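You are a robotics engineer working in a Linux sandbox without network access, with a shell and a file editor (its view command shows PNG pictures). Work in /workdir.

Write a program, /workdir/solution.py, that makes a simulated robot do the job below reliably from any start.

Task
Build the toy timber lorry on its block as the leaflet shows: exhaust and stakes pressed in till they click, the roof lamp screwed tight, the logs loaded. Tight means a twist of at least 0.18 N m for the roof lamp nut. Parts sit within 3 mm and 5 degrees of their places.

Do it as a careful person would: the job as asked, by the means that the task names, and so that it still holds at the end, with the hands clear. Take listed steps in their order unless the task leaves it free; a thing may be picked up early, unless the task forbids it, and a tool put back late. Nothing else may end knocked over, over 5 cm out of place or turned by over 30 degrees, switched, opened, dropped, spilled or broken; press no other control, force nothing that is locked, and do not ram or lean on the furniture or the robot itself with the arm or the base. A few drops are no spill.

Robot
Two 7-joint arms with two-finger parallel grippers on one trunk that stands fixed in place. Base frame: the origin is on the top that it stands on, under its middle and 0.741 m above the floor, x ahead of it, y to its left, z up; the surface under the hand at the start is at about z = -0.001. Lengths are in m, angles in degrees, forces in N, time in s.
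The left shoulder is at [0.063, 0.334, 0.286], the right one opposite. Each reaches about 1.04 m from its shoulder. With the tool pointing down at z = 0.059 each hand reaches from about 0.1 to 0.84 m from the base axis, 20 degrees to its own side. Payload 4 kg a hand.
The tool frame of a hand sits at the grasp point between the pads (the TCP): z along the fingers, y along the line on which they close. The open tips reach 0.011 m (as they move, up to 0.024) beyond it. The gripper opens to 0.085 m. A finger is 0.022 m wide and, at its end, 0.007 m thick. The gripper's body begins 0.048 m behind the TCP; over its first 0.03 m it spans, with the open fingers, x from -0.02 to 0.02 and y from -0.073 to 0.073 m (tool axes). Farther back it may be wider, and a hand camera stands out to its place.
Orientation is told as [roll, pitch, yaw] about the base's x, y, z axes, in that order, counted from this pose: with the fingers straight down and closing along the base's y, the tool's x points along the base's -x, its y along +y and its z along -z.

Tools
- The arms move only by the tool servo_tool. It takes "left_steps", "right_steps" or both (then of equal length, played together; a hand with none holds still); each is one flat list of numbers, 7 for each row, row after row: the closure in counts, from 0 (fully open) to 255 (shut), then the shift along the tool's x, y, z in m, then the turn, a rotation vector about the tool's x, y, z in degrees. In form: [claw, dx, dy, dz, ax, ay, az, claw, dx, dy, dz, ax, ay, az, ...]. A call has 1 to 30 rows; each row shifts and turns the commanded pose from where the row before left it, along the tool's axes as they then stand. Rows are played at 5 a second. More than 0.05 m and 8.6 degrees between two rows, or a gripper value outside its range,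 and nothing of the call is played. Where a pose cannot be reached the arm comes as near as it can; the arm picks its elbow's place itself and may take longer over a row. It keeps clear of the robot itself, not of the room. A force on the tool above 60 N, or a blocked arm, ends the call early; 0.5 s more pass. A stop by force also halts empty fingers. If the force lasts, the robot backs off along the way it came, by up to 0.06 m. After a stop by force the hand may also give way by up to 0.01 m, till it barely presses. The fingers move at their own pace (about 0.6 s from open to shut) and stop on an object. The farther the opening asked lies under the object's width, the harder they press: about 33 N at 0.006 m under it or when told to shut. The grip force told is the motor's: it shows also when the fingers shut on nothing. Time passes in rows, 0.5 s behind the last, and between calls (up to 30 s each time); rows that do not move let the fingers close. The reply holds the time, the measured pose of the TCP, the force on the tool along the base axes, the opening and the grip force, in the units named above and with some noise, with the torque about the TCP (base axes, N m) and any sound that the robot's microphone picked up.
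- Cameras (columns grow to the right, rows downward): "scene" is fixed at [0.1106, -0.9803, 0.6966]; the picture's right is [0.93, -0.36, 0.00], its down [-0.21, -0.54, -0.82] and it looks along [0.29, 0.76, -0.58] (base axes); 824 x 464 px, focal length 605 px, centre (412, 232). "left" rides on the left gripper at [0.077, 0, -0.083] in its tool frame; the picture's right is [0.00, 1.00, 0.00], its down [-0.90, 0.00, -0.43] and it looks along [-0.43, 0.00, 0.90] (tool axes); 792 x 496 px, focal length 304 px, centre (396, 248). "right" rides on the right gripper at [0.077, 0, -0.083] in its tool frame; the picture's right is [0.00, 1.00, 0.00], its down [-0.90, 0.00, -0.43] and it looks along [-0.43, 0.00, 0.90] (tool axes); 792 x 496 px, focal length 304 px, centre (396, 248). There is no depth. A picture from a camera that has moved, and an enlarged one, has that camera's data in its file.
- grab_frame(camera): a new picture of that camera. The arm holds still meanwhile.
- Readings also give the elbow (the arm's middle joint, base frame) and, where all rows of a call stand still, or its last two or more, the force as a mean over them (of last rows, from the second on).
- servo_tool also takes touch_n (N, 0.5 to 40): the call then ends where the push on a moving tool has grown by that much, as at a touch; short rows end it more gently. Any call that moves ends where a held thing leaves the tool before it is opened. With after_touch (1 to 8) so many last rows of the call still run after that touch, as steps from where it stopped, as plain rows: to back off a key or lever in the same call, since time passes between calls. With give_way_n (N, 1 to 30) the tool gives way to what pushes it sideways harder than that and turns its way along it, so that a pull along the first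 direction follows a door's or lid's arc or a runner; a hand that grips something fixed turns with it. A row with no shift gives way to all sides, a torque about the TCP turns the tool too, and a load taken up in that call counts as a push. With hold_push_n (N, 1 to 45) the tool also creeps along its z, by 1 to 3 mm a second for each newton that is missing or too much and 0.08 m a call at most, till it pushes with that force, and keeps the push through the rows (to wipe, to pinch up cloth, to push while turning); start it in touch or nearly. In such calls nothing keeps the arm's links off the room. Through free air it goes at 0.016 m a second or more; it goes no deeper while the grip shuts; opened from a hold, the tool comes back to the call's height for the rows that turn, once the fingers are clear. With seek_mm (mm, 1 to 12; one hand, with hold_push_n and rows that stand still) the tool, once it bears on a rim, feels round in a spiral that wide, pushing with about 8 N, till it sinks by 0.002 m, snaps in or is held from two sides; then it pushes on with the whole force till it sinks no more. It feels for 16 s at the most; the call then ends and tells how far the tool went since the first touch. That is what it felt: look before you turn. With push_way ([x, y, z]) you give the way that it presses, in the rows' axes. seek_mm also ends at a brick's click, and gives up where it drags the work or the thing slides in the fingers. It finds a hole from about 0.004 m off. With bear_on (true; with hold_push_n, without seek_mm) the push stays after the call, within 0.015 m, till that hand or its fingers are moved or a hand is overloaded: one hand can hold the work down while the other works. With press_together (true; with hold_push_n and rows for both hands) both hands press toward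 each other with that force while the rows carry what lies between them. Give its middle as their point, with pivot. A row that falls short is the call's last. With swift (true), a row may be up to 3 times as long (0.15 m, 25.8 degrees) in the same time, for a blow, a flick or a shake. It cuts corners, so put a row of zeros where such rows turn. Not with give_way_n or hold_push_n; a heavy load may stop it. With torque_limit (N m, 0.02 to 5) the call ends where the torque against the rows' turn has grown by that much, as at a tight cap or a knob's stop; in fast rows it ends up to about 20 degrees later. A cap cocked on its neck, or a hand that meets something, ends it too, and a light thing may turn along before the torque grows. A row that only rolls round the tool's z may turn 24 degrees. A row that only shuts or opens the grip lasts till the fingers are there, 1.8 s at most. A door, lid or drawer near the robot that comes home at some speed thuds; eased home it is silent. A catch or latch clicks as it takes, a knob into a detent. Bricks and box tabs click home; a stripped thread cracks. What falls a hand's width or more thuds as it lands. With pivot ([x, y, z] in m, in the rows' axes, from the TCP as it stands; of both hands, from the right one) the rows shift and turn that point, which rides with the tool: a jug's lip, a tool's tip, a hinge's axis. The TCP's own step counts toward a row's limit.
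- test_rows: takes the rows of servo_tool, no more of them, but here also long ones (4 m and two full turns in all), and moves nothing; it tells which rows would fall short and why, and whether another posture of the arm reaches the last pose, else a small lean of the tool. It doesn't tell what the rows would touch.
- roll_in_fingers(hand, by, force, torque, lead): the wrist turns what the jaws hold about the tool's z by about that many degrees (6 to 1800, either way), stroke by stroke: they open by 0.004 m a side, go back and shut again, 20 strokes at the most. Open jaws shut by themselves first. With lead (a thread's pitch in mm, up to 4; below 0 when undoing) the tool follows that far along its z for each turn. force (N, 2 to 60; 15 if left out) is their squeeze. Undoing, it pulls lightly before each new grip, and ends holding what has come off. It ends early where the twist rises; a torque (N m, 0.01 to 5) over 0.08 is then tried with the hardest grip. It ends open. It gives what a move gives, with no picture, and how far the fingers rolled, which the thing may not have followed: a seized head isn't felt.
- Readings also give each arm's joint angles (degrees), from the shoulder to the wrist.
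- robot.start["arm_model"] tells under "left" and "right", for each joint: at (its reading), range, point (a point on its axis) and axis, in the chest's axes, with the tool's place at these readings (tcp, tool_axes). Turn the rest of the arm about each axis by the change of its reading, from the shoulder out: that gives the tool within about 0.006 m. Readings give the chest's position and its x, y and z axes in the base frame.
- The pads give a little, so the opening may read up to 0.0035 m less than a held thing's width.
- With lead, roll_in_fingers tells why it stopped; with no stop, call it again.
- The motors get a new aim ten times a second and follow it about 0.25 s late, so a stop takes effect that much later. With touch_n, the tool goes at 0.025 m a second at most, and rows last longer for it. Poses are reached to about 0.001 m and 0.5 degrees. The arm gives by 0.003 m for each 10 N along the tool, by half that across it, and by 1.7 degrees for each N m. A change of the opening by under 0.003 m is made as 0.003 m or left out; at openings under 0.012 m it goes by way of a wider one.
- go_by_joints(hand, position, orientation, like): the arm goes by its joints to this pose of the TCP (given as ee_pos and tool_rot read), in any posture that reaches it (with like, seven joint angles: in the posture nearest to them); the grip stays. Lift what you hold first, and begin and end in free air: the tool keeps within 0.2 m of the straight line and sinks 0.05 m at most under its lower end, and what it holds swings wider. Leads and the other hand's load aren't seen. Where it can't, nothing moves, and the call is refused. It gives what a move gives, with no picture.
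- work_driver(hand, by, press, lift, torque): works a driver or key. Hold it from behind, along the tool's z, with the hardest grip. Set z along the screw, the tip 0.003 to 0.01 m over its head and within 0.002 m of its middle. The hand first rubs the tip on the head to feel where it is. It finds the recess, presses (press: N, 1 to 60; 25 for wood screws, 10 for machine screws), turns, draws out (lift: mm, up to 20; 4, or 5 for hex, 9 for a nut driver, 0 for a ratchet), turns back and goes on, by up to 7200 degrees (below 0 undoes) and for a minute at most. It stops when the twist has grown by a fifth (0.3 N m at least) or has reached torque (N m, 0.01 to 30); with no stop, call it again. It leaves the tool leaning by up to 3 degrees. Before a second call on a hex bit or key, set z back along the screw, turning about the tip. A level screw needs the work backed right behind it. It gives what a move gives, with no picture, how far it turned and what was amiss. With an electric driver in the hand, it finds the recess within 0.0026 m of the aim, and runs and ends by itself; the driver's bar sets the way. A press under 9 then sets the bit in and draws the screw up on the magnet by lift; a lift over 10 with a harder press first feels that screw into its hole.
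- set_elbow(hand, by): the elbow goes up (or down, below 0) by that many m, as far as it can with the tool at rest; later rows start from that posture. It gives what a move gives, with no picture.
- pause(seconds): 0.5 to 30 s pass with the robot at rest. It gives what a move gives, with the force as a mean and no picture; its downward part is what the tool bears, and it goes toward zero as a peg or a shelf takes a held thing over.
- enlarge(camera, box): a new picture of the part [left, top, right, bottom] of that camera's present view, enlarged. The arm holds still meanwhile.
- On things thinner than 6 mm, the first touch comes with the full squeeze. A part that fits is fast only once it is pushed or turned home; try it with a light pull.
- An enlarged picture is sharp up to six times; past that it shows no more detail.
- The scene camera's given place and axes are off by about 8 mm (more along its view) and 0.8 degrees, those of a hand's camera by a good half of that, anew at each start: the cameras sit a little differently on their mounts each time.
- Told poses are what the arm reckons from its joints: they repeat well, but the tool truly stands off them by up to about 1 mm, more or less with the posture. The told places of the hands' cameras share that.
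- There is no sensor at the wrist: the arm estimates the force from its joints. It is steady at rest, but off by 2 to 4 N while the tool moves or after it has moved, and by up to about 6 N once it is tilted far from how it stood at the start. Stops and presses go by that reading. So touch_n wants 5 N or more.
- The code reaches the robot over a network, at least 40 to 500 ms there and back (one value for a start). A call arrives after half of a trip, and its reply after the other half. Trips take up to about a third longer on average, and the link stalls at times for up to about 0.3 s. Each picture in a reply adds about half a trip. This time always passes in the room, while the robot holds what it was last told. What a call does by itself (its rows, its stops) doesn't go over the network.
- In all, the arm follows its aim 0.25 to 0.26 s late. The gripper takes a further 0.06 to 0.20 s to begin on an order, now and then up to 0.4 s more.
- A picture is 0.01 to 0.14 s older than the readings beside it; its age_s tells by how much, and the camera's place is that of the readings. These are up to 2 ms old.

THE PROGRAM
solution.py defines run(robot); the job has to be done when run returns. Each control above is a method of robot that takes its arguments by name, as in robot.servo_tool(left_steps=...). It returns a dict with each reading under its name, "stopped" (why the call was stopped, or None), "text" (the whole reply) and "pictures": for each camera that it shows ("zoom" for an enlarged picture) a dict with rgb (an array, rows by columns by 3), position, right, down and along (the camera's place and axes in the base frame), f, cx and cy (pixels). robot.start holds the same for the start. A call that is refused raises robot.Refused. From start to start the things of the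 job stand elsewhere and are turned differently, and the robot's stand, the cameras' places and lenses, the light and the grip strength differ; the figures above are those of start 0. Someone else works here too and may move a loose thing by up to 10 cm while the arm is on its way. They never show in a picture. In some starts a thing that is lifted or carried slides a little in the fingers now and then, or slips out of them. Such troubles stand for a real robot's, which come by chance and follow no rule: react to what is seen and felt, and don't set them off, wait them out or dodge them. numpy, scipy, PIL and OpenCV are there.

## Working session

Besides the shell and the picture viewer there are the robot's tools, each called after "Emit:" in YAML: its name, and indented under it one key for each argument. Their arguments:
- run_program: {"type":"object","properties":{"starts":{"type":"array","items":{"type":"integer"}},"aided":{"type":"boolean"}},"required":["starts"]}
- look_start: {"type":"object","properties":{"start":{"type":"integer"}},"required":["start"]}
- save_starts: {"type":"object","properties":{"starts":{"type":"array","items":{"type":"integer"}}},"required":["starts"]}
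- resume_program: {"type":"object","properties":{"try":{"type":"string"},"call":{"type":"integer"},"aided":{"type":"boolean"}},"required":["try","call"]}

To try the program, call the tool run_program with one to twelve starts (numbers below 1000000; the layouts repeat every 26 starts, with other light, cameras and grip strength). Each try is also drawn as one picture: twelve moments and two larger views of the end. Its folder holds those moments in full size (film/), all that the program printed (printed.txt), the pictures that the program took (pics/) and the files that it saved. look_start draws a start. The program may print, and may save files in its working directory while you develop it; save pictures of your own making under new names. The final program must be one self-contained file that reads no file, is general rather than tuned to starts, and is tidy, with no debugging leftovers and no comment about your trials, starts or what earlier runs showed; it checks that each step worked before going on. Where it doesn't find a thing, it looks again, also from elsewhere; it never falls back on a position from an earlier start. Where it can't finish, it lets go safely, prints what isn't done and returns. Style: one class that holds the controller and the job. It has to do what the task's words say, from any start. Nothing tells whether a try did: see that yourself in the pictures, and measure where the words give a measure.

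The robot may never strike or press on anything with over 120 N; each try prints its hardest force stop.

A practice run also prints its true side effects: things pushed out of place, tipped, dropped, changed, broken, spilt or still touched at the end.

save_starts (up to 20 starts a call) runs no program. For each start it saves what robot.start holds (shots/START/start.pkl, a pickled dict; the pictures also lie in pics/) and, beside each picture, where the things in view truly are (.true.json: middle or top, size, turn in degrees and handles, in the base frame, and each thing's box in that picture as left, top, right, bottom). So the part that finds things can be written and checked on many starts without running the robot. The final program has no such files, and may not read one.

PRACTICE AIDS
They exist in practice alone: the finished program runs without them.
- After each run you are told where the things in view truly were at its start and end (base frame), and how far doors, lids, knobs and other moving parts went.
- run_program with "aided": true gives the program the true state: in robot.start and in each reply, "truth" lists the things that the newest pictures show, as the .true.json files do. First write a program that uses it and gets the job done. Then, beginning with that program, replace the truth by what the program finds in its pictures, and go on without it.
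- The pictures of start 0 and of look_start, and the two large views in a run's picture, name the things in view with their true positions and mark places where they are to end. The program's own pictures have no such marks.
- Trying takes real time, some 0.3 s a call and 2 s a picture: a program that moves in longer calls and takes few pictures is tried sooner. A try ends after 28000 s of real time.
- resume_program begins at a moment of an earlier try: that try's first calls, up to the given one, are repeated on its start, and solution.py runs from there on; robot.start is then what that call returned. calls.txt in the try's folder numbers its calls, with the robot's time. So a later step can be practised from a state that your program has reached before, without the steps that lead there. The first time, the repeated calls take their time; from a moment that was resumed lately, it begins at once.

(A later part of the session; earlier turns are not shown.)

```bash
cd /workdir/dev; cat src/00_head.py src/10_geom.py src/20_parts.py
```

```text
"""Builds the toy timber lorry on its block."""

from functools import lru_cache
from types import SimpleNamespace

import cv2
import numpy as np
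from scipy.spatial.transform import Rotation

MM = 0.001
X, Y, Z = np.eye(3)


# ---------------------------------------------------------------- poses

def turn(axis, degrees):
    """The pose that turns about a unit axis."""
    return pose_of(Rotation.from_rotvec(np.radians(degrees) * np.asarray(axis, float)).as_matrix())


def shift(x=0.0, y=0.0, z=0.0):
    return pose_of(None, (x, y, z))


def pose_of(rotation=None, place=(0, 0, 0)):
    pose = np.eye(4)
    if rotation is not None:
        pose[:3, :3] = rotation
    pose[:3, 3] = place
    return pose


def inverse(pose):
    return pose_of(pose[:3, :3].T, -pose[:3, :3].T @ pose[:3, 3])


def apply(pose, points):
    return np.asarray(points, float) @ pose[:3, :3].T + pose[:3, 3]


def raised(pose, by):
    return shift(z=by) @ pose


def unit(v):
    return v / np.maximum(np.linalg.norm(v, axis=-1, keepdims=True), 1e-12)


def rotvec(rotation):
    return Rotation.from_matrix(rotation[:3, :3]).as_rotvec()


def angle_between(a, b):
    return float(np.degrees(np.arccos(np.clip(unit(a) @ unit(b), -1, 1))))


def nudged(pose, step):
    """The pose shifted by step[:3] and turned about its own origin by step[3:], in outer axes."""
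    return pose_of((Rotation.from_rotvec(step[3:]) * Rotation.from_matrix(pose[:3, :3])).as_matrix(), pose[:3, 3] + step[:3])


def difference(pose, start):
    """The step that nudges start into pose."""
    return np.r_[pose[:3, 3] - start[:3, 3], rotvec(pose[:3, :3] @ start[:3, :3].T)]


def offset(pose, start):
    """How far apart two poses are: metres and degrees."""
    step = difference(pose, start)
    return np.linalg.norm(step[:3]), np.degrees(np.linalg.norm(step[3:]))


def grid(*ticks):
    """All combinations of the ticks, one to a row."""
    return np.stack(np.meshgrid(*ticks, indexing="ij"), axis=-1).reshape(-1, len(ticks))


# ---------------------------------------------------------------- shapes (drawn in mm, kept in m)

def box(x, y, z, paint, edges=True):
    """A box between the given bounds; a single number stands for a width about zero."""
    bounds = np.array([(-b / 2, b / 2) if np.isscalar(b) else b for b in (x, y, z)], float)
    return dict(kind="box", low=bounds.min(axis=1) * MM, high=bounds.max(axis=1) * MM, paint=paint, edges=edges)


def lathe(profile, paint, at=(0, 0, 0), axis=2, rims=None):
    """A turned body; the profile lists (height, radius), and rims names the corners that show as edges."""
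    rims = range(len(profile)) if rims is None else rims
    return dict(kind="lathe", profile=np.array(profile, float) * MM, at=np.array(at, float) * MM, axis=axis,
                paint=paint, rims=list(rims))


def spot(at, radius, axis=2, paint="hole"):
    """A round mark on a face, such as the mouth of a hole."""
    return lathe([(-0.02, radius), (0.02, radius)], paint, at, axis, rims=[1])


def line(start, end):
    """A straight mark on a face."""
    return dict(kind="line", ends=np.array([start, end], float) * MM)


def axes_about(axis):
    return np.roll(np.eye(3), -axis - 1, axis=0)


def corners(low, high):
    return grid(*zip(low, high))


def make_shape(items, spacing=2.5 * MM, **facts):
    """Compiles boxes and turned bodies into solids for rays and distances, and into samples of their edges."""
    solids, edge, along, bulges = [], [], [], []
    for item in items:
        if item["kind"] == "box":
            solids.append((item["low"], item["high"], np.zeros(3), 1.0, item["paint"]))
            continue
        if item["kind"] == "line":
            start, end = item["ends"]
            count = round(np.linalg.norm(end - start) / spacing)
            edge.append(start + (end - start) * (np.arange(count)[:, None] + 0.5) / count)
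            along.append(np.tile(unit(end - start), (count, 1)))
            continue
        u, v, w = axes_about(item["axis"])
        for (h0, r0), (h1, r1) in zip(item["profile"], item["profile"][1:]):
            if h0 == h1:
                continue
            r = min(r0, r1)
            solids.append((item["at"] + w * min(h0, h1) - (u + v) * r, item["at"] + w * max(h0, h1) + (u + v) * r,
                           u + v, r, item["paint"]))
            count = round(np.hypot(h1 - h0, r1 - r0) / spacing * 1.5 + 0.2)
            for t in (np.arange(count) + 0.5) / max(count, 1):
                bulges.append(np.r_[item["at"] + w * (h0 + t * (h1 - h0)), u, v, w, r0 + t * (r1 - r0),
                                    (r1 - r0) / (h1 - h0)])
        for h, r in item["profile"][item["rims"]]:
            count = max(14, round(2 * np.pi * r / spacing))
            a = np.arange(count)[:, None] * 2 * np.pi / count
            edge.append(item["at"] + w * h + r * (np.cos(a) * u + np.sin(a) * v))
            along.append(np.cos(a) * v - np.sin(a) * u)
    low, high, radial, radius, paint = map(np.array, zip(*solids))
    shape = SimpleNamespace(middle=(low + high) / 2, half=(high - low) / 2, radial=radial, radius=radius, paint=paint,
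                            bulges=np.reshape(bulges, (-1, 14)), **facts)
    for item in items:
        if item["kind"] == "box" and item["edges"]:
            for axis in range(3):
                u, v, w = axes_about(axis)
                half, middle = (item["high"] - item["low"]) / 2, (item["high"] + item["low"]) / 2
                count = round(2 * half[axis] / spacing)
                row = middle + w * half * ((np.arange(count)[:, None] + 0.5) / max(count, 1) * 2 - 1)
                for corner in (u + v, u - v, v - u, -u - v):
                    points = row + corner * half
                    filled = sum(distance(shape, points + 0.1 * MM * side) < 0 for side in (u + v, u - v, v - u, -u - v))
                    edge.append(points[filled % 2 == 1])
                    along.append(np.tile(w, (len(edge[-1]), 1)))
    shape.edge = np.vstack(edge) if edge else np.zeros((0, 3))
    shape.along = np.vstack(along) if edge else np.zeros((0, 3))
    return with_bounds(shape)


def with_bounds(shape):
    shape.low, shape.high = (shape.middle - shape.half).min(axis=0), (shape.middle + shape.half).max(axis=0)
    shape.box, shape.centre = corners(shape.low, shape.high), (shape.low + shape.high) / 2
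    shape.size = np.linalg.norm(shape.high - shape.low) / 2
    shape.heart = np.average(shape.middle, axis=0, weights=shape.half.prod(axis=1))
    return shape


def distance(shape, points):
    """Signed distance from points, in the shape's own axes, to the shape."""
    apart = np.abs(points[:, None] - shape.middle)
    flat = np.where(shape.radial > 0, -1.0, apart - shape.half)
    ring = np.sqrt((apart ** 2 * shape.radial).sum(axis=2)) - shape.radius
    outside = np.sqrt((np.maximum(flat, 0) ** 2).sum(axis=2) + np.maximum(ring, 0) ** 2)
    return (outside + np.minimum(np.maximum(flat.max(axis=2), ring), 0)).min(axis=1)


def clearance(points, radii, bodies, far=0.03):
    """The least gap between balls and (shape, pose) bodies; gaps beyond far all count as far."""
    least = far
    for shape, pose in bodies:
        own = apply(inverse(pose), points)
        close = np.maximum(shape.low - own, own - shape.high).max(axis=1) - radii < least
        if close.any():
            least = min(least, (distance(shape, own[close]) - radii[close]).min())
    return least


def cast(shape, eye, rays, grow=0.0):
    """Where rays from the eye first meet the shape, as multiples of their length, and in which solid."""
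    apart = eye - shape.middle
    half = np.maximum(shape.half + grow, 0)
    scale = 1 / np.where(np.abs(rays) < 1e-9, 1e-9, rays)[:, None]
    mid, wide = -apart * scale, half * np.abs(scale)
    near, far = (mid - wide).max(axis=2), (mid + wide).min(axis=2)
    a = rays ** 2 @ shape.radial.T + 1e-12
    b = rays @ (shape.radial * apart).T
    root = b * b - a * ((shape.radial * apart ** 2).sum(axis=1) - (shape.radius + grow) ** 2)
    wide = np.sqrt(np.maximum(root, 0))
    near, far = np.maximum(near, (-b - wide) / a), np.minimum(far, (wide - b) / a)
    near[(near >= far) | (far < 0)] = np.inf
    return near.min(axis=1), near.argmin(axis=1)


def top_of(bodies, spots):
    """The height of the highest body over each spot."""
    eye, top = 100 * Z, np.full(len(spots), -np.inf)
    for shape, pose in bodies:
        box = apply(pose, shape.box)[:, :2]
        near = np.flatnonzero(((spots[:, :2] >= box.min(axis=0)) & (spots[:, :2] <= box.max(axis=0))).all(axis=1))
        rays = spots[near] * (1, 1, 0) - eye
        top[near] = np.maximum(top[near], eye[2] * (1 - cast(shape, apply(inverse(pose), eye), rays @ pose[:3, :3])[0]))
    return top


def evenly(count, most):
    return np.linspace(0, count - 1, min(most, count)).astype(int)


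def outline(shape, eye, most=2000):
    """The edge samples that an eye, given in the shape's own axes, can see, with their directions."""
    centre, u, v, w, radius, slope = np.split(shape.bulges, [3, 6, 9, 12, 13], axis=1)
    eu, ev, ew = (((eye - centre) * axis).sum(axis=1, keepdims=True) for axis in (u, v, w))
    cosine = (radius + slope * ew) / np.maximum(np.hypot(eu, ev), 1e-9)
    grazed = np.abs(cosine[:, 0]) < 0.98
    points, along = [shape.edge], [shape.along]
    for side in (-1, 1):
        a = np.arctan2(ev, eu) + side * np.arccos(np.clip(cosine, -1, 1))
        out = np.cos(a) * u + np.sin(a) * v
        point = centre + radius * out
        points.append(point[grazed])
        along.append(unit(np.cross(out - slope * w, point - eye))[grazed])
    points, along = np.vstack(points), np.vstack(along)
    points, along = points[evenly(len(points), most)], along[evenly(len(points), most)]
    seen = cast(shape, eye, points - eye, -0.1 * MM)[0] > 1
    return points[seen], along[seen]


# ---------------------------------------------------------------- the kit (x to the cab, z up, origin under the middle)

def peg(x, foot, height, paint, radius=3.9, chamfer=1.5):
    profile = [(foot, radius), (foot + height - chamfer, radius), (foot + height, radius - chamfer)]
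    return lathe(profile, paint, (x, 0, 0), rims=[0, 2])


def wheel(side):
    tyre = [(31.2, 21), (32.9, 23), (42.8, 23), (44.5, 21)]
    return [lathe([(side * h, r) for h, r in profile], paint, axis=1, rims=rims) for profile, paint, rims in
            (([(21, 6.5), (31.2, 6.5)], "wood", [0, 1]), (tyre, "tyre", [0, 3]), ([(44.5, 7.2), (45.7, 7)], "wood", [1]))]


STAKE_HOLES = [(-20, -23), (-20, 23), (-94, -23), (-94, 23)]
DECK_HOLES = [(50, 0, 4.3), (-56, 0, 4.15), (9, -19, 4.45)] + [(x, y, 3.4) for x, y in STAKE_HOLES]

SHAPES = {
    "block": make_shape([box(249.8, 109.4, (0, 14), "grey"), box(220, 37.4, (14, 30), "grey"),
                         peg(100, 30, 9, "steel"), peg(-5, 30, 9, "steel")]),
    "underframe": make_shape([box(224, 40, (0, 11), "wood")]
                             + [box(x, 40, (11, 22), "wood") for x in ((-112, -86.4), (-77.6, -34.4), (-25.6, 67.6), (76.4, 112))]
                             + [peg(-56, 22, 10, "wood"), peg(50, 22, 77, "steel", 4, 1),
                                spot((100, 0, 0), 4.2), spot((-5, 0, 0), 4.2)]),
    "wheel set": make_shape([lathe([(-21, 4), (21, 4)], "cream", axis=1, rims=[])] + wheel(1) + wheel(-1)),
    "deck": make_shape([box(240, 58, (0, 12), "cream")] + [peg(x, 12, 9, "wood") for x in (106, 86, 30)]
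                       + [spot((x, y, z), r) for x, y, r in DECK_HOLES for z in (0, 12)]),
    "exhaust": make_shape([lathe([(0, 3), (1.2, 4.2), (10, 4.2), (10, 6), (18.8, 6), (18.8, 7), (54, 7), (56, 4.5), (76, 4.5)],
                                 "black", rims=[0, 3, 5, 6, 8])]),
    "bonnet": make_shape([box(43.9, 43.9, (0, 27.8), "red"), box((21.9, 22.9), 26, (4.5, 23), "steel")]
                         + [lathe([(21.9, 3.5), (23.5, 3.2)], "yellow", (0, y, 16.5), 0, [0]) for y in (-17.6, 17.6)]
                         + [spot((x, 0, 0), 4.2) for x in (-10, 10)]),
    "cab": make_shape([box((-26.5, 25.4), 56, (0, 46), "red"), box(53.3, 57.2, (46, 54), "cream"),
                       box((-6.5, 19.7), 56.4, (25.6, 43), "glass"), box((24.4, 25.7), 46, (30.4, 43), "glass"),
                       spot((4.5, 0, 54), 4.35), spot((4.5, 0, 0), 4.35), spot((-15.5, 0, 0), 4.2)]),
    "nut": make_shape([lathe([(0, 15), (13.6, 15), (20.5, 13.5), (23, 8), (24, 2)], "orange", rims=[0]),
                       spot((0, 0, 0), 4.3)]),
    "stake": make_shape([lathe([(0, 2.2), (1, 3.2), (10, 3.2), (10, 6), (48, 6), (50, 4.5)], "yellow", rims=[0, 3, 5])]),
    "log": make_shape([lathe([(-55, 7.2), (-54.3, 8.1), (54.3, 8.1), (55, 7.2)], "bark", axis=0, rims=[0, 3])]),
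}

COUNTS = {"block": 1, "deck": 1, "underframe": 1, "bonnet": 1, "cab": 1, "wheel set": 3, "log": 3, "nut": 1, "stake": 4, "exhaust": 1}
SPINS = {"wheel set": Y, "log": X, "exhaust": Z, "nut": Z, "stake": Z}
FACES = [np.eye(4), turn(X, 180), turn(X, 90), turn(X, -90), turn(Y, 90), turn(Y, -90)]
RESTS = {"block": [0], "deck": [0, 1, 2, 3], "underframe": [0, 2, 3], "cab": range(6), "bonnet": range(6), "wheel set": [0, 2],
         "log": [0], "nut": [0, 1, 4], "stake": [0, 4], "exhaust": [0, 4]}

# Brightness, redness and yellowness beside the board's green (in natural logarithms), and how much they vary.
PAINTS = {"grey": ((0.2, 0.17, 0.03), (0.3, 0.04, 0.04)), "red": ((-0.15, 0.8, 0.5), (0.5, 0.2, 0.28)),
          "cream": ((0.72, 0.13, 0.0), (0.2, 0.05, 0.1)), "black": ((-0.8, 0.14, 0.01), (0.45, 0.05, 0.06)),
          "bark": ((0.12, 0.34, 0.25), (0.22, 0.04, 0.09)), "orange": ((0.22, 0.48, 0.85), (0.25, 0.18, 0.3)),
          "yellow": ((0.05, 0.28, 1.05), (0.35, 0.1, 0.5)), "wood": ((0.3, 0.39, 0.42), (0.2, 0.05, 0.1)),
          "tyre": ((-0.3, 0.43, 0.35), (0.25, 0.05, 0.13))}
HUES = np.array([[1 / 3, 1, 0.5], [1 / 3, -1, 0.5], [1 / 3, 0, -1]])


def finger_reach(width):
    """How far the fingertips stand beyond the TCP at this opening."""
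    return np.sqrt((57.15 * MM) ** 2 - (width / 2 - 5.1 * MM) ** 2) - 32.1 * MM


def pads_shape(width):
    """The edges of the two finger pads as the hand's camera sees them."""
    gap, tip = width / 2 / MM, finger_reach(width) / MM
    root, items = tip - 37.4, []
    for side in (-1, 1):
        lines = [((10.94, y, root), (10.94, y, tip - 4)) for y in (0, 1.55, 6.6)]
        lines += [((9.94, 0.5, tip - 1), (9.94, 6, tip - 1)), ((10.94, 1.8, root), (10.94, 6.2, root)),
                  ((-7, 0, tip), (7, 0, tip)), ((-10.94, 0, root + 3), (-10.94, 0, tip - 4))]
        items.append(box(21, (side * (gap + 0.3), side * (gap + 6)), (root + 0.3, tip - 1.5), "black", False))
        items += [line(*[(x, side * (gap + y), z) for x, y, z in ends]) for ends in lines]
    return make_shape(items, 0.6 * MM)


def hand_boxes(width):
    """The gripper with its camera, as boxes in the tool's axes (mm), each with the spacing of its test points."""
    gap, tip = width / 2 / MM, finger_reach(width) / MM
    boxes = [((38, 100), (-15, 15), (-125, -80), 12), ((-56, -30), (-17, 17), (-125, -82), 12),
             ((-46, 78), (-46, 46), (-215, -134), 24), ((-38, 38), (-40, 40), (-134, -98), 16),
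             ((-20, 20), (-56 - 0.45 * gap, 56 + 0.45 * gap), (-98, -48), 10)]
    for side in (-1, 1):
        boxes += [((-11, 11), (side * gap, side * (gap + 6.6)), (tip - 38, tip), 4),
                  ((-7.5, 7.5), (side * (gap + 9), side * (gap + 13)), (tip - 38, tip - 6), 4),
                  ((-17, 17), (side * gap, side * (gap + 36)), (-56, tip - 38), 8)]
    return boxes


@lru_cache
def hand_model(millimetres):
    """The gripper at an opening: the shape that its camera sees, and test points on its skin with the radius that each stands for."""
    boxes = hand_boxes(millimetres * MM)
    points, radii = [], []
    for *bounds, spacing in boxes:
        radius = 0.3 * (spacing - 4)
        ticks = [np.linspace(min(b) + radius, max(b) - radius, round(np.ptp(b) / spacing) + 1) for b in bounds]
        skin = np.ones([len(t) for t in ticks], bool)
        skin[1:-1, 1:-1, 1:-1] = False
        points.append(np.stack(np.meshgrid(*ticks, indexing="ij"), axis=-1)[skin])
        radii.append(np.full(skin.sum(), radius))
    return make_shape([box(*b[:3], "black", False) for b in boxes[4:]], points=np.vstack(points) * MM,
                      radii=np.concatenate(radii) * MM)


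# ---------------------------------------------------------------- the surroundings (the board's origin is on its top)

BOARD_SIZE = np.array([0.835, 0.324])
BOARD_THICKNESS = 10 * MM
BOARD = make_shape([box(*BOARD_SIZE / MM, (-10, 0), "mat"), box((175.5, 327.5), (-105, -85), (0, 12), "black"),
                    box((-311.5, -289.5), (110.5, 132.5), (0, 12), "black")]
                   + [box((x - 2.3, x + 2.3), (-141.5, -49.5), (0, 2.5), "black") for x in (-365, -329, -286.5, -250.5, -208, -172)]
                   + [box((x - 4, x + 4), (y - 2, y + 2), (0, 2.5), "black", False)
                      for x in (210, 290) for y in (100, 81, 45, 26, -10.5, -29.5)], 6 * MM)
TABLE = make_shape([box(4000, 4000, (-100, 0), "table", False)])
LEAFLET = make_shape([box(420, (0, 303), (-2, 0), "paper")], 6 * MM)
MAST = np.array([-0.01, 0.0])
STAND = make_shape([lathe([(-20, 55), (90, 55), (90, 35), (900, 35)], "black", (*MAST / MM, 0), rims=[])]
                   + [lathe([(-20, 62), (12, 62), (12, 48), (340, 48)], "grey", (62, y, 0), rims=[]) for y in (-333, 333)], 1)
```

```bash
cd /workdir/dev; cat src/40_arm.py src/55_grips.py src/70_job.py
```

```text
# ---------------------------------------------------------------- the arms' geometry

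DOWN = np.diag([-1.0, 1.0, -1.0, 1.0])
JOINT_LIMITS = np.array([168, 120, 170, 141, 160, 111, 169])


def tool_pose(place, yaw=0.0, pitch=0.0, roll=0.0):
    """The tool's pose from its place and the angles that the robot tells."""
    return pose_of(Rotation.from_euler("xyz", (roll, pitch, yaw), degrees=True).as_matrix(), place) @ DOWN


def aloft(tool):
    """The tool pose raised, where need be, to a height that clears the work and the leaflet."""
    return raised(tool, max(0.34 - tool[2, 3], 0))


def backed(tool, by):
    """The tool drawn back as nearly upward as it can go without sweeping the pads across what lies between them."""
    return shift(*by * unit(Z - tool[:3, 1] * tool[2, 1])) @ tool


def make_arm(model, chest):
    """The arm's joint axes, joint points and tool pose with all joints at zero."""
    axes, points = unit(np.array(model["axis"], float)), np.array(model["point"], float) + chest
    tool = pose_of(Rotation.from_matrix(np.array(model["tool_axes"]).T).as_matrix(), np.add(model["tcp"], chest))
    for i, angle in enumerate(model["at"]):
        back = shift(*points[i]) @ turn(axes[i], -angle) @ shift(*-points[i])
        axes[i:], points[i:], tool = axes[i:] @ back[:3, :3].T, apply(back, points[i:]), back @ tool
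    return SimpleNamespace(axes=axes, points=points, tool=tool)


def forward(arm, joints):
    """The tool's pose at these joint angles."""
    pose = np.eye(4)
    for axis, point, angle in zip(arm.axes, arm.points, joints):
        pose = pose @ shift(*point) @ turn(axis, angle) @ shift(*-point)
    return pose @ arm.tool


def elbow_and_wrist(arm, tool):
    """Where the raised elbow and the wrist are for a tool pose."""
    shoulder = np.r_[arm.points[0, :2], arm.points[1, 2]]
    upper, fore = np.diff(arm.points[[1, 3, 5], 2])
    wrist = apply(tool, Z * (arm.points[5, 2] - arm.tool[2, 3]))
    way, apart = unit(wrist - shoulder), np.linalg.norm(wrist - shoulder)
    along = (apart ** 2 + upper ** 2 - fore ** 2) / (2 * apart)
    return shoulder + way * along + unit(Z - way * way[2]) * np.sqrt(max(upper ** 2 - along ** 2, 0)), wrist


def posture(arm, tools):
    """Joint angles, with the elbow up, for tool poses, and the margin in degrees to the joints' ends and the robot's posts."""
    tools = np.asarray(tools)
    shoulder, elbow, wrist = arm.points[[1, 3, 5]]
    upper, fore, aside = elbow[2] - shoulder[2], wrist[2] - elbow[2], wrist[1] - arm.points[0, 1]
    sense = np.sign(arm.axes.sum(axis=1))
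    to_wrist = tools[..., :3, 3] - tools[..., :3, 2] * (arm.tool[2, 3] - wrist[2]) - (*arm.points[0, :2], shoulder[2])
    out = np.sqrt(np.maximum((to_wrist[..., :2] ** 2).sum(axis=-1) - aside ** 2, 1e-6))
    swing = np.arctan2(to_wrist[..., 1], to_wrist[..., 0]) - np.arctan2(aside, out)
    cosine = (out ** 2 + to_wrist[..., 2] ** 2 - upper ** 2 - fore ** 2) / (2 * upper * fore)
    bend = np.arccos(np.clip(cosine, -1, 1))
    lean = np.arctan2(out, to_wrist[..., 2]) - np.arctan2(fore * np.sin(bend), upper + fore * np.cos(bend))
    forearm = Rotation.from_euler("ZY", np.stack([swing, lean + bend], axis=-1).reshape(-1, 2)).as_matrix()
    rest = forearm.reshape(tools[..., :3, :3].shape).swapaxes(-1, -2) @ tools[..., :3, :3] @ arm.tool[:3, :3].T
    joints = np.degrees(np.stack([swing, lean, 0 * lean, bend, np.arctan2(rest[..., 1, 2], rest[..., 0, 2]),
                                  np.arccos(np.clip(rest[..., 2, 2], -1, 1)),
                                  np.arctan2(rest[..., 2, 1], -rest[..., 2, 0])], axis=-1)) * sense
    margin = (JOINT_LIMITS - np.abs(joints)).min(axis=-1)
    for post, radius in ((MAST, 0.1), (arm.points[0, :2] * (1, -1), 0.125)):
        to_post, stretch = post - arm.points[0, :2], to_wrist[..., :2]
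        nearest = stretch * np.clip(stretch @ to_post / (stretch ** 2).sum(axis=-1), 0, 1)[..., None]
        margin = np.minimum(margin, (np.linalg.norm(nearest - to_post, axis=-1) - radius) / (4 * MM))
    return joints, np.minimum(margin, np.minimum(np.degrees(bend) - 18, np.abs(joints[..., 5]) - 14))


def strain(joints, margin):
    """A cost for postures near the joints' ends or folded up over the shoulder."""
    return np.maximum(25 - margin, 0) / 12 + np.maximum(5 - joints[..., 1], 0) / 15


# ---------------------------------------------------------------- grips and steps

# Where a part can be pinched: the point between the pads, the closing line, the width there, how far the fingertips
# may reach beyond the point (best first) and a cost. Lengths are in mm.
PINCHES = {
    "underframe": [((5, 0, 11), Y, 40, (6, 2), 0), ((-10, 0, 11), Y, 40, (6, 2), 0.7), ((5, 0, 11), Z, 22, (6,), 2),
                   ((50, 0, 55), X, 8, (9, 4), 8)],
    "wheel set": [((0, 37.85, 15), Y, 13.3, (5.5, 3.5), 0), ((0, 37.85, 0), X, 46, (4,), 6)],
    "deck": [((x, 0, 6), Y, 58, (3.5, 1.5), cost) for x, cost in ((16, 1), (21, 0.5), (27, 0), (11, 1.5), (-25, 4))],
    "exhaust": [((0, 0, 38), Y, 14, (9, 2.5), 0)],
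    "bonnet": [((0, 0, 14), Y, 43.9, (5, 1, -3), 0), ((0.5, 0, 14), X, 44.9, (5, 1, -3), 2), ((0, 0, 13.9), Z, 27.8, (5, -3), 2)],
    "cab": [((0, 0, 32), Y, 57.2, (4, -3), 0), ((0, 0, 32), X, 53.3, (4, -3), 2), ((0, 0, 27), Z, 54, (3, -4), 2)],
    "nut": [((0, 0, 7.5), Y, 30, (5, 3), 0), ((0, 0, 10), Y, 30, (3,), 1)],
    "stake": [((0, 0, 33), Y, 12, (9, 2.5), 0)],
    "log": [((x, 0, 0), Y, 16.3, (5.3, 3), cost) for x, cost in ((0, 0), (-12, 1), (12, 1))],
}

# The leaflet's steps: the part, the part that takes it, its place on the block, and how deep it goes in (mm).
STEPS = ([("underframe", "block", (0, 0, 30), 9)] + [("wheel set", "underframe", (x, 0, 45), 14) for x in (72, -30, -82)]
         + [("deck", "underframe", (0, 0, 52), 77), ("exhaust", "deck", (9, -19, 54), 10), ("bonnet", "deck", (96, 0, 64), 9),
            ("cab", "deck", (45.5, 0, 64), 65), ("nut", "cab", (50, 0, 118), 11)]
         + [("stake", "deck", (x, y, 54), 10) for x, y in STAKE_HOLES]
         + [("log", "deck", place, 40) for place in ((-57, -8, 72.2), (-57, 8, 72.2), (-57, 0, 86.2))])
PRESS_FITS, LOOSE_FITS = ("exhaust", "stake"), ("wheel set", "log")
THREAD, PITCH, TWIST = 12 * MM, 1.5 * MM, 0.26
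ORIGINS = {"block": (0, 0, 0), **{kind: place for kind, _, place, _ in STEPS}}
SOCKETS = {"stake": [shift(x * MM, -0.095, 2 * MM) for x in (185.5, 229.5, 273.5, 317.5)],
           "exhaust": [shift(-0.3005, 0.1215, 2 * MM)]}


@lru_cache
def grips_of(kind):
    """The tool poses, in a part's own axes, at which it can be held, with their widths and costs."""
    grips = []
    for point, closing, width, reaches, cost in PINCHES[kind]:
        ahead = -X if closing is Z else -Z
        straight = pose_of(np.c_[np.cross(closing, ahead), closing, ahead], np.array(point) * MM)
        for tilt, flip, rank, aside in grid(range(0, 360, 15), (0, 180), range(len(reaches)), (0, -8, 8)):
            if aside == 0 or tilt % 90:
                pose = straight @ turn(Y, tilt) @ turn(Z, flip) @ shift(aside * MM, 0, reaches[rank] * MM - finger_reach(width * MM))
                grips.append((pose, width * MM, cost + 0.6 * rank + 1.5 * (aside != 0) + 0.4 * (tilt != 0)))
    return SimpleNamespace(**dict(zip(("poses", "widths", "costs"), map(np.array, zip(*grips)))))


@lru_cache
def symmetries(kind):
    """The turns that leave a part as it is."""
    spins = [turn(SPINS[kind], angle) for angle in range(0, 360, 10)] if kind in SPINS else [np.eye(4)]
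    return np.array(spins + [spin @ turn(Z, 180) for spin in spins if kind in LOOSE_FITS])


@lru_cache
def skin_of(kind):
    """Points that outline a part."""
    shape = SHAPES[kind]
    return np.r_[shape.edge[evenly(len(shape.edge), 150)], shape.bulges[::4, :3]]


def unspun(kind, pose, like):
    """The same pose of a round part, spun to come as near as it can to another pose."""
    if kind not in SPINS:
        return pose
    return pose @ turn(SPINS[kind], np.degrees(rotvec(inverse(pose) @ like) @ SPINS[kind]))


def levelled(kind, pose):
    """The same pose of a round part, spun so that one of its own axes lies level."""
    if kind not in SPINS or abs(pose[2, :3] @ SPINS[kind]) > 0.999:
        return pose
    across = X if SPINS[kind] is Y else Y
    angle = np.degrees(np.arctan2(-pose[2, :3] @ across, pose[2, :3] @ np.cross(SPINS[kind], across)))
    return pose @ turn(SPINS[kind], (angle + 90) % 180 - 90)


def look_alikes(kind, pose):
    """The poses that a part's outline alone does not tell from this one."""
    quarters, over = [turn(Z, angle) for angle in (0, 90, 180, 270)], [np.eye(4), turn(Y, 180)]
    turns = {"nut": over + [turn(Y, 90), turn(Y, -90), turn(X, 90), turn(X, -90)], "stake": over, "exhaust": over,
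             "block": quarters[::2], "underframe": quarters[::2], "deck": [a @ b for a in over for b in quarters[::2]],
             "bonnet": [a @ b for a in over for b in quarters], "cab": [a @ b for a in FACES for b in quarters]}
    centre = shift(0, 0, 6 * MM) if kind == "deck" else shift(*SHAPES[kind].centre)
    return [pose @ centre @ one @ inverse(centre) for one in turns.get(kind, [np.eye(4)])]


def merged(placed):
    """One shape made of (shape, place) pairs."""
    whole = SimpleNamespace(**{name: np.concatenate([getattr(shape, name) for shape, _ in placed])
                               for name in ("half", "radial", "radius", "paint", "along")})
    whole.middle, whole.edge = (np.vstack([getattr(shape, name) + place for shape, place in placed]) for name in ("middle", "edge"))
    whole.bulges = np.vstack([shape.bulges + np.r_[place, np.zeros(11)] for shape, place in placed])
    return with_bounds(whole)

    # ------------------------------------------------------------ choosing a grip

    def stances(self, hand, tools, lift, most_lean=60):
        """A first cost for each of an array of tool poses: infinite where the arm cannot hold it or lift from it."""
        lean = np.degrees(np.arccos(np.clip(-tools[..., 2, 2], -1, 1)))
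        slope = np.degrees(np.arcsin(np.clip(np.abs(tools[..., 2, 1]), 0, 1)))
        cost, possible = np.full(lean.shape, np.inf), (lean < most_lean + 2) & (slope < 36)
        if possible.any():
            joints, margin = posture(self.arms[hand], [tools[possible], raised(tools[possible], lift)])
            cost[possible] = np.where(margin.min(axis=0) > 4, strain(joints, margin).max(axis=0), np.inf)
        for other, pose in self.avoided:
            if other == hand:
                cost[(np.abs(tools[..., :3, 3] - pose[:3, 3]).max(axis=-1) < 0.02)
                     & (np.abs(tools[..., :3, :3] - pose[:3, :3]).max(axis=(-1, -2)) < 0.25)] = np.inf
        return cost + 4 * lean / most_lean + slope / 5

    def crowding(self, hand, tool, width, opening, bodies):
        """A cost for how little room the hand has on its way to a tool pose; infinite where it would touch."""
        gap = self.room_for(hand, tool, width, bodies, far=6 * MM)
        for lift in (0, 0.012, 0.03, 0.06, 0.1):
            if gap > 0.8 * MM:
                gap = min(gap, self.room_for(hand, backed(tool, lift), opening, bodies, far=6 * MM))
        return 0.1 * (6 - gap / MM) ** 2 if gap > 0.8 * MM else np.inf

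    def best_stance(self, hand, tools, costs, width, plays, bodies, limit):
        """The cheapest of the tool poses, room included: its cost, its index and the opening for the fingers."""
        best = (limit, None, None)
        for i in np.argsort(costs)[:40]:
            for rank, play in enumerate(plays):
                if costs[i] + rank * 0.7 < best[0]:
                    cost = costs[i] + rank * 0.7 + self.crowding(hand, tools[i], width, min(width + play, OPEN), bodies)
                    if cost < best[0]:
                        best = (cost, i, min(width + play, OPEN))
        return best

    def plan(self, thing, wish, hands=HANDS, near=None, bodies=None):
        """The best hand and grip to take a part up and put it at one of the wished poses, or None."""
        grips, bodies = grips_of(thing.kind), bodies or self.bodies(thing)
        picks, puts = thing.pose @ symmetries(thing.kind) @ grips.poses[:, None], wish.goals @ grips.poses[:, None]
        detour = 0 if near is None else (np.abs(picks - near) @ (0.5, 0.5, 0.5, 10)).sum(axis=-1)
        options = []
        for hand in hands:
            pick_costs = self.stances(hand, picks, 0.07) + detour
            useful = np.flatnonzero(np.isfinite(pick_costs).any(axis=1))
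            put_costs = self.stances(hand, puts[useful], wish.lift, wish.lean) + wish.costs
            for g, costs in zip(useful, put_costs):
                own = grips.costs[g] + 0.3 * (hand in self.parked)
                options.append((own + pick_costs[g].min() + costs.min(), own, hand, g, pick_costs[g], costs))
        best = SimpleNamespace(cost=1000.0)
        for count, (least, own, hand, g, pick_costs, put_costs) in enumerate(sorted(options, key=lambda option: option[0])):
            if least > best.cost - 0.05 or count > (60 if best.cost < 1000 else 400):
                break
            width, model = grips.widths[g], hand_model(round(grips.widths[g] / MM) + 7)
            if clearance(apply(grips.poses[g], model.points), model.radii, [(thing.shape, np.eye(4))]) < 2.4 * MM:
                continue
            pick, i, opening = self.best_stance(hand, picks[g], pick_costs, width, (0.014, 7 * MM), bodies,
                                                best.cost - own - put_costs.min())
            if i is not None:
                put, j, _ = self.best_stance(hand, puts[g], put_costs, width, (6 * MM,), bodies, best.cost - own - pick)
                if j is not None:
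                    best = SimpleNamespace(cost=own + pick + put, hand=hand, grip=grips.poses[g], width=width, opening=opening,
                                           tool=picks[g, i], goal=wish.goals[j])
        self.log("plan", thing.kind, *([best.hand, "%.1f" % best.cost, "grip", pp(best.grip), "pick", pp(best.tool), "put", pp(best.goal @ best.grip), round(best.opening / MM)] if best.cost < 1000 else ["NONE"]))  #DBG
        return best if best.cost < 1000 else None

    def seat(self, step):
        """Where the step's part belongs, going by the part that takes it."""
        return self.of_kind(step.host)[0].pose @ shift(*step.place - np.array(ORIGINS[step.host]) * MM)

    def seat_wish(self, step):
        """The poses at which the step's part may be let go; a log may roll the last bit down beside its neighbour."""
        drops, spins = np.array([0, 4, 8, 11, 13, 16] if step.kind == "log" else [0]), symmetries(step.kind)
        spins = spins[::3] if step.kind == "log" else spins
        return SimpleNamespace(goals=np.concatenate([raised(self.seat(step), drop * MM) @ spins for drop in drops]),
                               costs=np.repeat(drops / 3, len(spins)), lift=step.depth + 0.02,
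                               lean={"nut": 1, "stake": 45, "exhaust": 45}.get(step.kind, 60))

    def rest_wish(self, thing, count, spins):
        """Poses at which a part can be laid down on a bare piece of the board, the right way up for choice."""
        cell, middle = 5 * MM, np.array([0.45, 0.0])
        ticks = [np.arange(-half - cell, half + 2 * cell, cell) for half in BOARD_SIZE / 2]
        spots = apply(self.board, grid(*ticks, [0]))
        bare = np.abs(top_of(self.bodies(thing), spots) - spots[:, 2]) < MM
        room = cv2.distanceTransform(np.uint8(bare).reshape(len(ticks[0]), -1), cv2.DIST_L2, 3) * cell
        goals, costs = [], []
        for face in RESTS[thing.kind]:
            rest, cost = resting(thing.shape, FACES[face]), (0, 60, 30, 30, 30, 30)[face]
            cost = 60 - 2 * cost if thing.kind in PRESS_FITS else cost
            for yaw in range(0, 360, 30):
                covered = footprint(thing.shape, turn(Z, yaw) @ rest, cell)
                least = cv2.erode(room, covered, borderType=cv2.BORDER_CONSTANT, borderValue=0).ravel()
                prices = np.where(least > 0.01, np.maximum(0.05 - least, 0) * 150, np.inf)
                prices += np.linalg.norm(spots[:, :2] - middle, axis=1) * 10
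                for _ in range(count):
                    i = prices.argmin()
                    goals.append(shift(*spots[i]) @ pose_of(self.board[:3, :3]) @ turn(Z, yaw) @ rest @ spins)
                    costs += [prices[i] + cost] * len(spins)
                    prices[np.linalg.norm(spots - spots[i], axis=1) < 0.12] = np.inf
        return SimpleNamespace(goals=np.concatenate(goals), costs=np.array(costs), lift=0.05, lean=60)

    # ------------------------------------------------------------ taking a part up

    def go_to(self, hand, tool):
        """Travels to a pose that the plan needs; where the arm cannot, later plans keep away from it."""
        try:
            self.travel(hand, tool)
        except Unreached:
            self.avoided.append((hand, tool))
            raise

    def free(self, hand, tool, room=0.012):
        return (posture(self.arms[hand], tool)[1] > 4
                and self.room_for(hand, tool, self.width(hand), self.bodies(), self.load(hand)) > room)

    def hover_over(self, thing, hand, tool):
        """A pose over the grip from which the hand's camera sees the part."""
        top = apply(thing.pose, thing.shape.box)[:, 2].max()
        for height in (0.045, 0.03, 0.015):
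            hover = backed(tool, max(min(top, tool[2, 3] + 0.04) + height + finger_reach(self.width(hand)) - tool[2, 3], 0.04))
            if posture(self.arms[hand], hover)[1] > 4:
                break
        return hover

    def side_view(self, thing, hand, tool):
        """A view of a part from beside the line of the grip, with the hand turned as for the grip."""
        heart, span = apply(thing.pose, thing.shape.heart), max(0.21, 2.6 * thing.shape.size)
        poses = [pose_of(tool[:3, :3], heart - tool[:3, :3] @ (far * span * unit(SIGHT + (x, y, 0)) + self.mounts[hand][:3, 3]))
                 for far in (1, 1.3) for x, y in ((0, 0.4), (0, -0.4), (0.2, 0), (-0.25, 0.4), (-0.25, -0.4))]
        for pose in poses:
            if self.free(hand, pose, 0.02):
                self.go_to(hand, pose)
                self.settle()
                return self.photograph(hand, self.around(thing))
        return self.look_at(heart, span, self.around(thing), hands=[hand])

    def approach(self, thing, wish):
        """Looks closely at a part and brings a hand over it; tells the plan, or None where no grip serves the wish."""
        plan = self.plan(thing, wish)
        if plan is None:
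            return None
        hand = plan.hand
        self.set_fingers(hand, plan.opening)
        views = [self.side_view(thing, hand, plan.tool)]
        self.locate(thing, views)
        if not thing.clear and thing.kind == "bonnet":
            self.inspect(thing, views)
        for _ in range(4):
            plan = self.plan(thing, wish, [hand], plan.tool)
            if plan is None:
                return None
            hover = self.hover_over(thing, hand, plan.tool)
            if len(views) > 1 and self.arrived(hand, hover, 0.02, 12):
                return plan
            self.go_to(hand, hover)
            self.settle()
            views = [views[0], self.photograph(hand, self.around(thing))]
            self.locate(thing, views, 6 * MM)
            if not thing.clear:
                self.inspect(thing, views)
        raise Trouble(f"the {thing.kind} does not keep still")

    def take(self, thing, wish):
        """Grips a part so that the wish can be met, and lifts it; tells the plan, or None."""
        plan = self.approach(thing, wish)
        if plan is None:
            return None
        hand = plan.hand
        if abs(self.width(hand) - plan.opening) > 2 * MM:
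            self.set_fingers(hand, plan.opening)
        self.follow(hand, [backed(plan.tool, 0.035)], 0.012, 4)
        stopped = self.follow(hand, [backed(plan.tool, 0.03), backed(plan.tool, 8 * MM)], 4 * MM, touch_n=8)
        stopped = stopped or self.follow(hand, [plan.tool], 2.5 * MM, touch_n=8)
        if not self.arrived(hand, plan.tool, 2.5 * MM):
            self.avoided += [] if "force" in (stopped or "") else [(hand, plan.tool)]
            self.follow(hand, [backed(self.tool(hand), 0.06)], 0.015)
            raise Trouble(f"the fingers do not get down to the {thing.kind}")
        self.set_fingers(hand, 0)
        self.log("gripped", thing.kind, "width %.1f of %.1f" % (self.width(hand) / MM, plan.width / MM), "off", pp(inverse(plan.tool) @ self.tool(hand)), self.reading[hand + "_grip_force"])  #DBG
        if not -5 * MM < self.width(hand) - plan.width < 2.5 * MM:
            self.set_fingers(hand, plan.opening)
            self.follow(hand, [backed(self.tool(hand), 0.06)], 0.015)
            raise Trouble(f"the fingers have not got the {thing.kind}")
        missed = inverse(self.tool(hand)) @ plan.tool
        thing.in_hand, thing.width, thing.hand = shift(missed[0, 3], 0, missed[2, 3]) @ inverse(plan.grip), plan.width, hand
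        self.held = thing
        self.lift(hand)
        return plan

    def lift(self, hand):
        """Lifts the held part straight up, until it is over all that stands under or through it."""
        start, thing = self.tool(hand), self.held
        body = apply(start @ thing.in_hand, grid(*map(np.arange, thing.shape.low, thing.shape.high + 4 * MM, [4 * MM] * 3)))
        rise = np.clip(top_of(self.bodies(), body).max() + 0.012 - body[:, 2].min(), 0.04, 0.16)
        self.follow(hand, [raised(start, 0.015)], 5 * MM)
        self.check_hold(hand)
        self.follow(hand, [raised(start, rise)], 0.012)
        self.check_hold(hand)

    def check_hold(self, hand):
        """Notices a part that has slipped out of the fingers, and looks for it."""
        thing = self.held
        if thing and thing.hand == hand and self.width(hand) < thing.width - 6 * MM:
            self.held, near = None, self.tool(hand)[:3, 3]
            self.log("DROPPED", thing.kind, near)  #DBG
            self.follow(hand, [raised(self.tool(hand), 0.05)], 0.015)
            self.set_fingers(hand, 0.06)
            self.lose(thing, near)
            raise Trouble(f"the {thing.kind} slipped out")

    def fit_in_hand(self, view):
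        """Fits the held part to a view and notes how it lies in the hand."""
        thing, tool = self.held, view.tool
        pose = tool @ thing.in_hand
        found = fit(thing.shape, pose, [view], [2 * MM, 0.3 * MM, 2 * MM, 1, 4, 1], reach=2 * MM, axes=tool)
        if found.share < 0.7:
            poses = [tool @ turn(Y, angle) @ thing.in_hand for angle in np.arange(-12, 13) * min(0.15 / thing.shape.size, 3)]
            shifts = grid(np.arange(-12, 13) * MM, [0], np.arange(-8, 17, 2) * MM) @ tool[:3, :3].T
            start = best_match(thing.shape, poses, shifts, [view], 1.2 * MM)[0]
            found = max(found, fit(thing.shape, start, [view], [4 * MM, 0.3 * MM, 4 * MM, 1, 6, 1], reach=2 * MM, axes=tool),
                        key=lambda one: one.share)
        self.log("in hand", thing.kind, pp(inverse(tool) @ found.pose @ inverse(thing.in_hand)), "%.2f" % found.share)  #DBG
        if found.share > 0.45:
            thing.in_hand = unspun(thing.kind, inverse(tool) @ found.pose, thing.in_hand)
        return found.share > 0.45

    def let_go(self, hand, rise=0.07):
        thing, self.held = self.held, None
        thing.pose = self.tool(hand) @ thing.in_hand
        self.set_fingers(hand, thing.width + 6 * MM)
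        self.follow(hand, [backed(self.tool(hand), 0.03)], 8 * MM)
        self.follow(hand, [raised(self.tool(hand), rise - 0.03)], 0.02)
```

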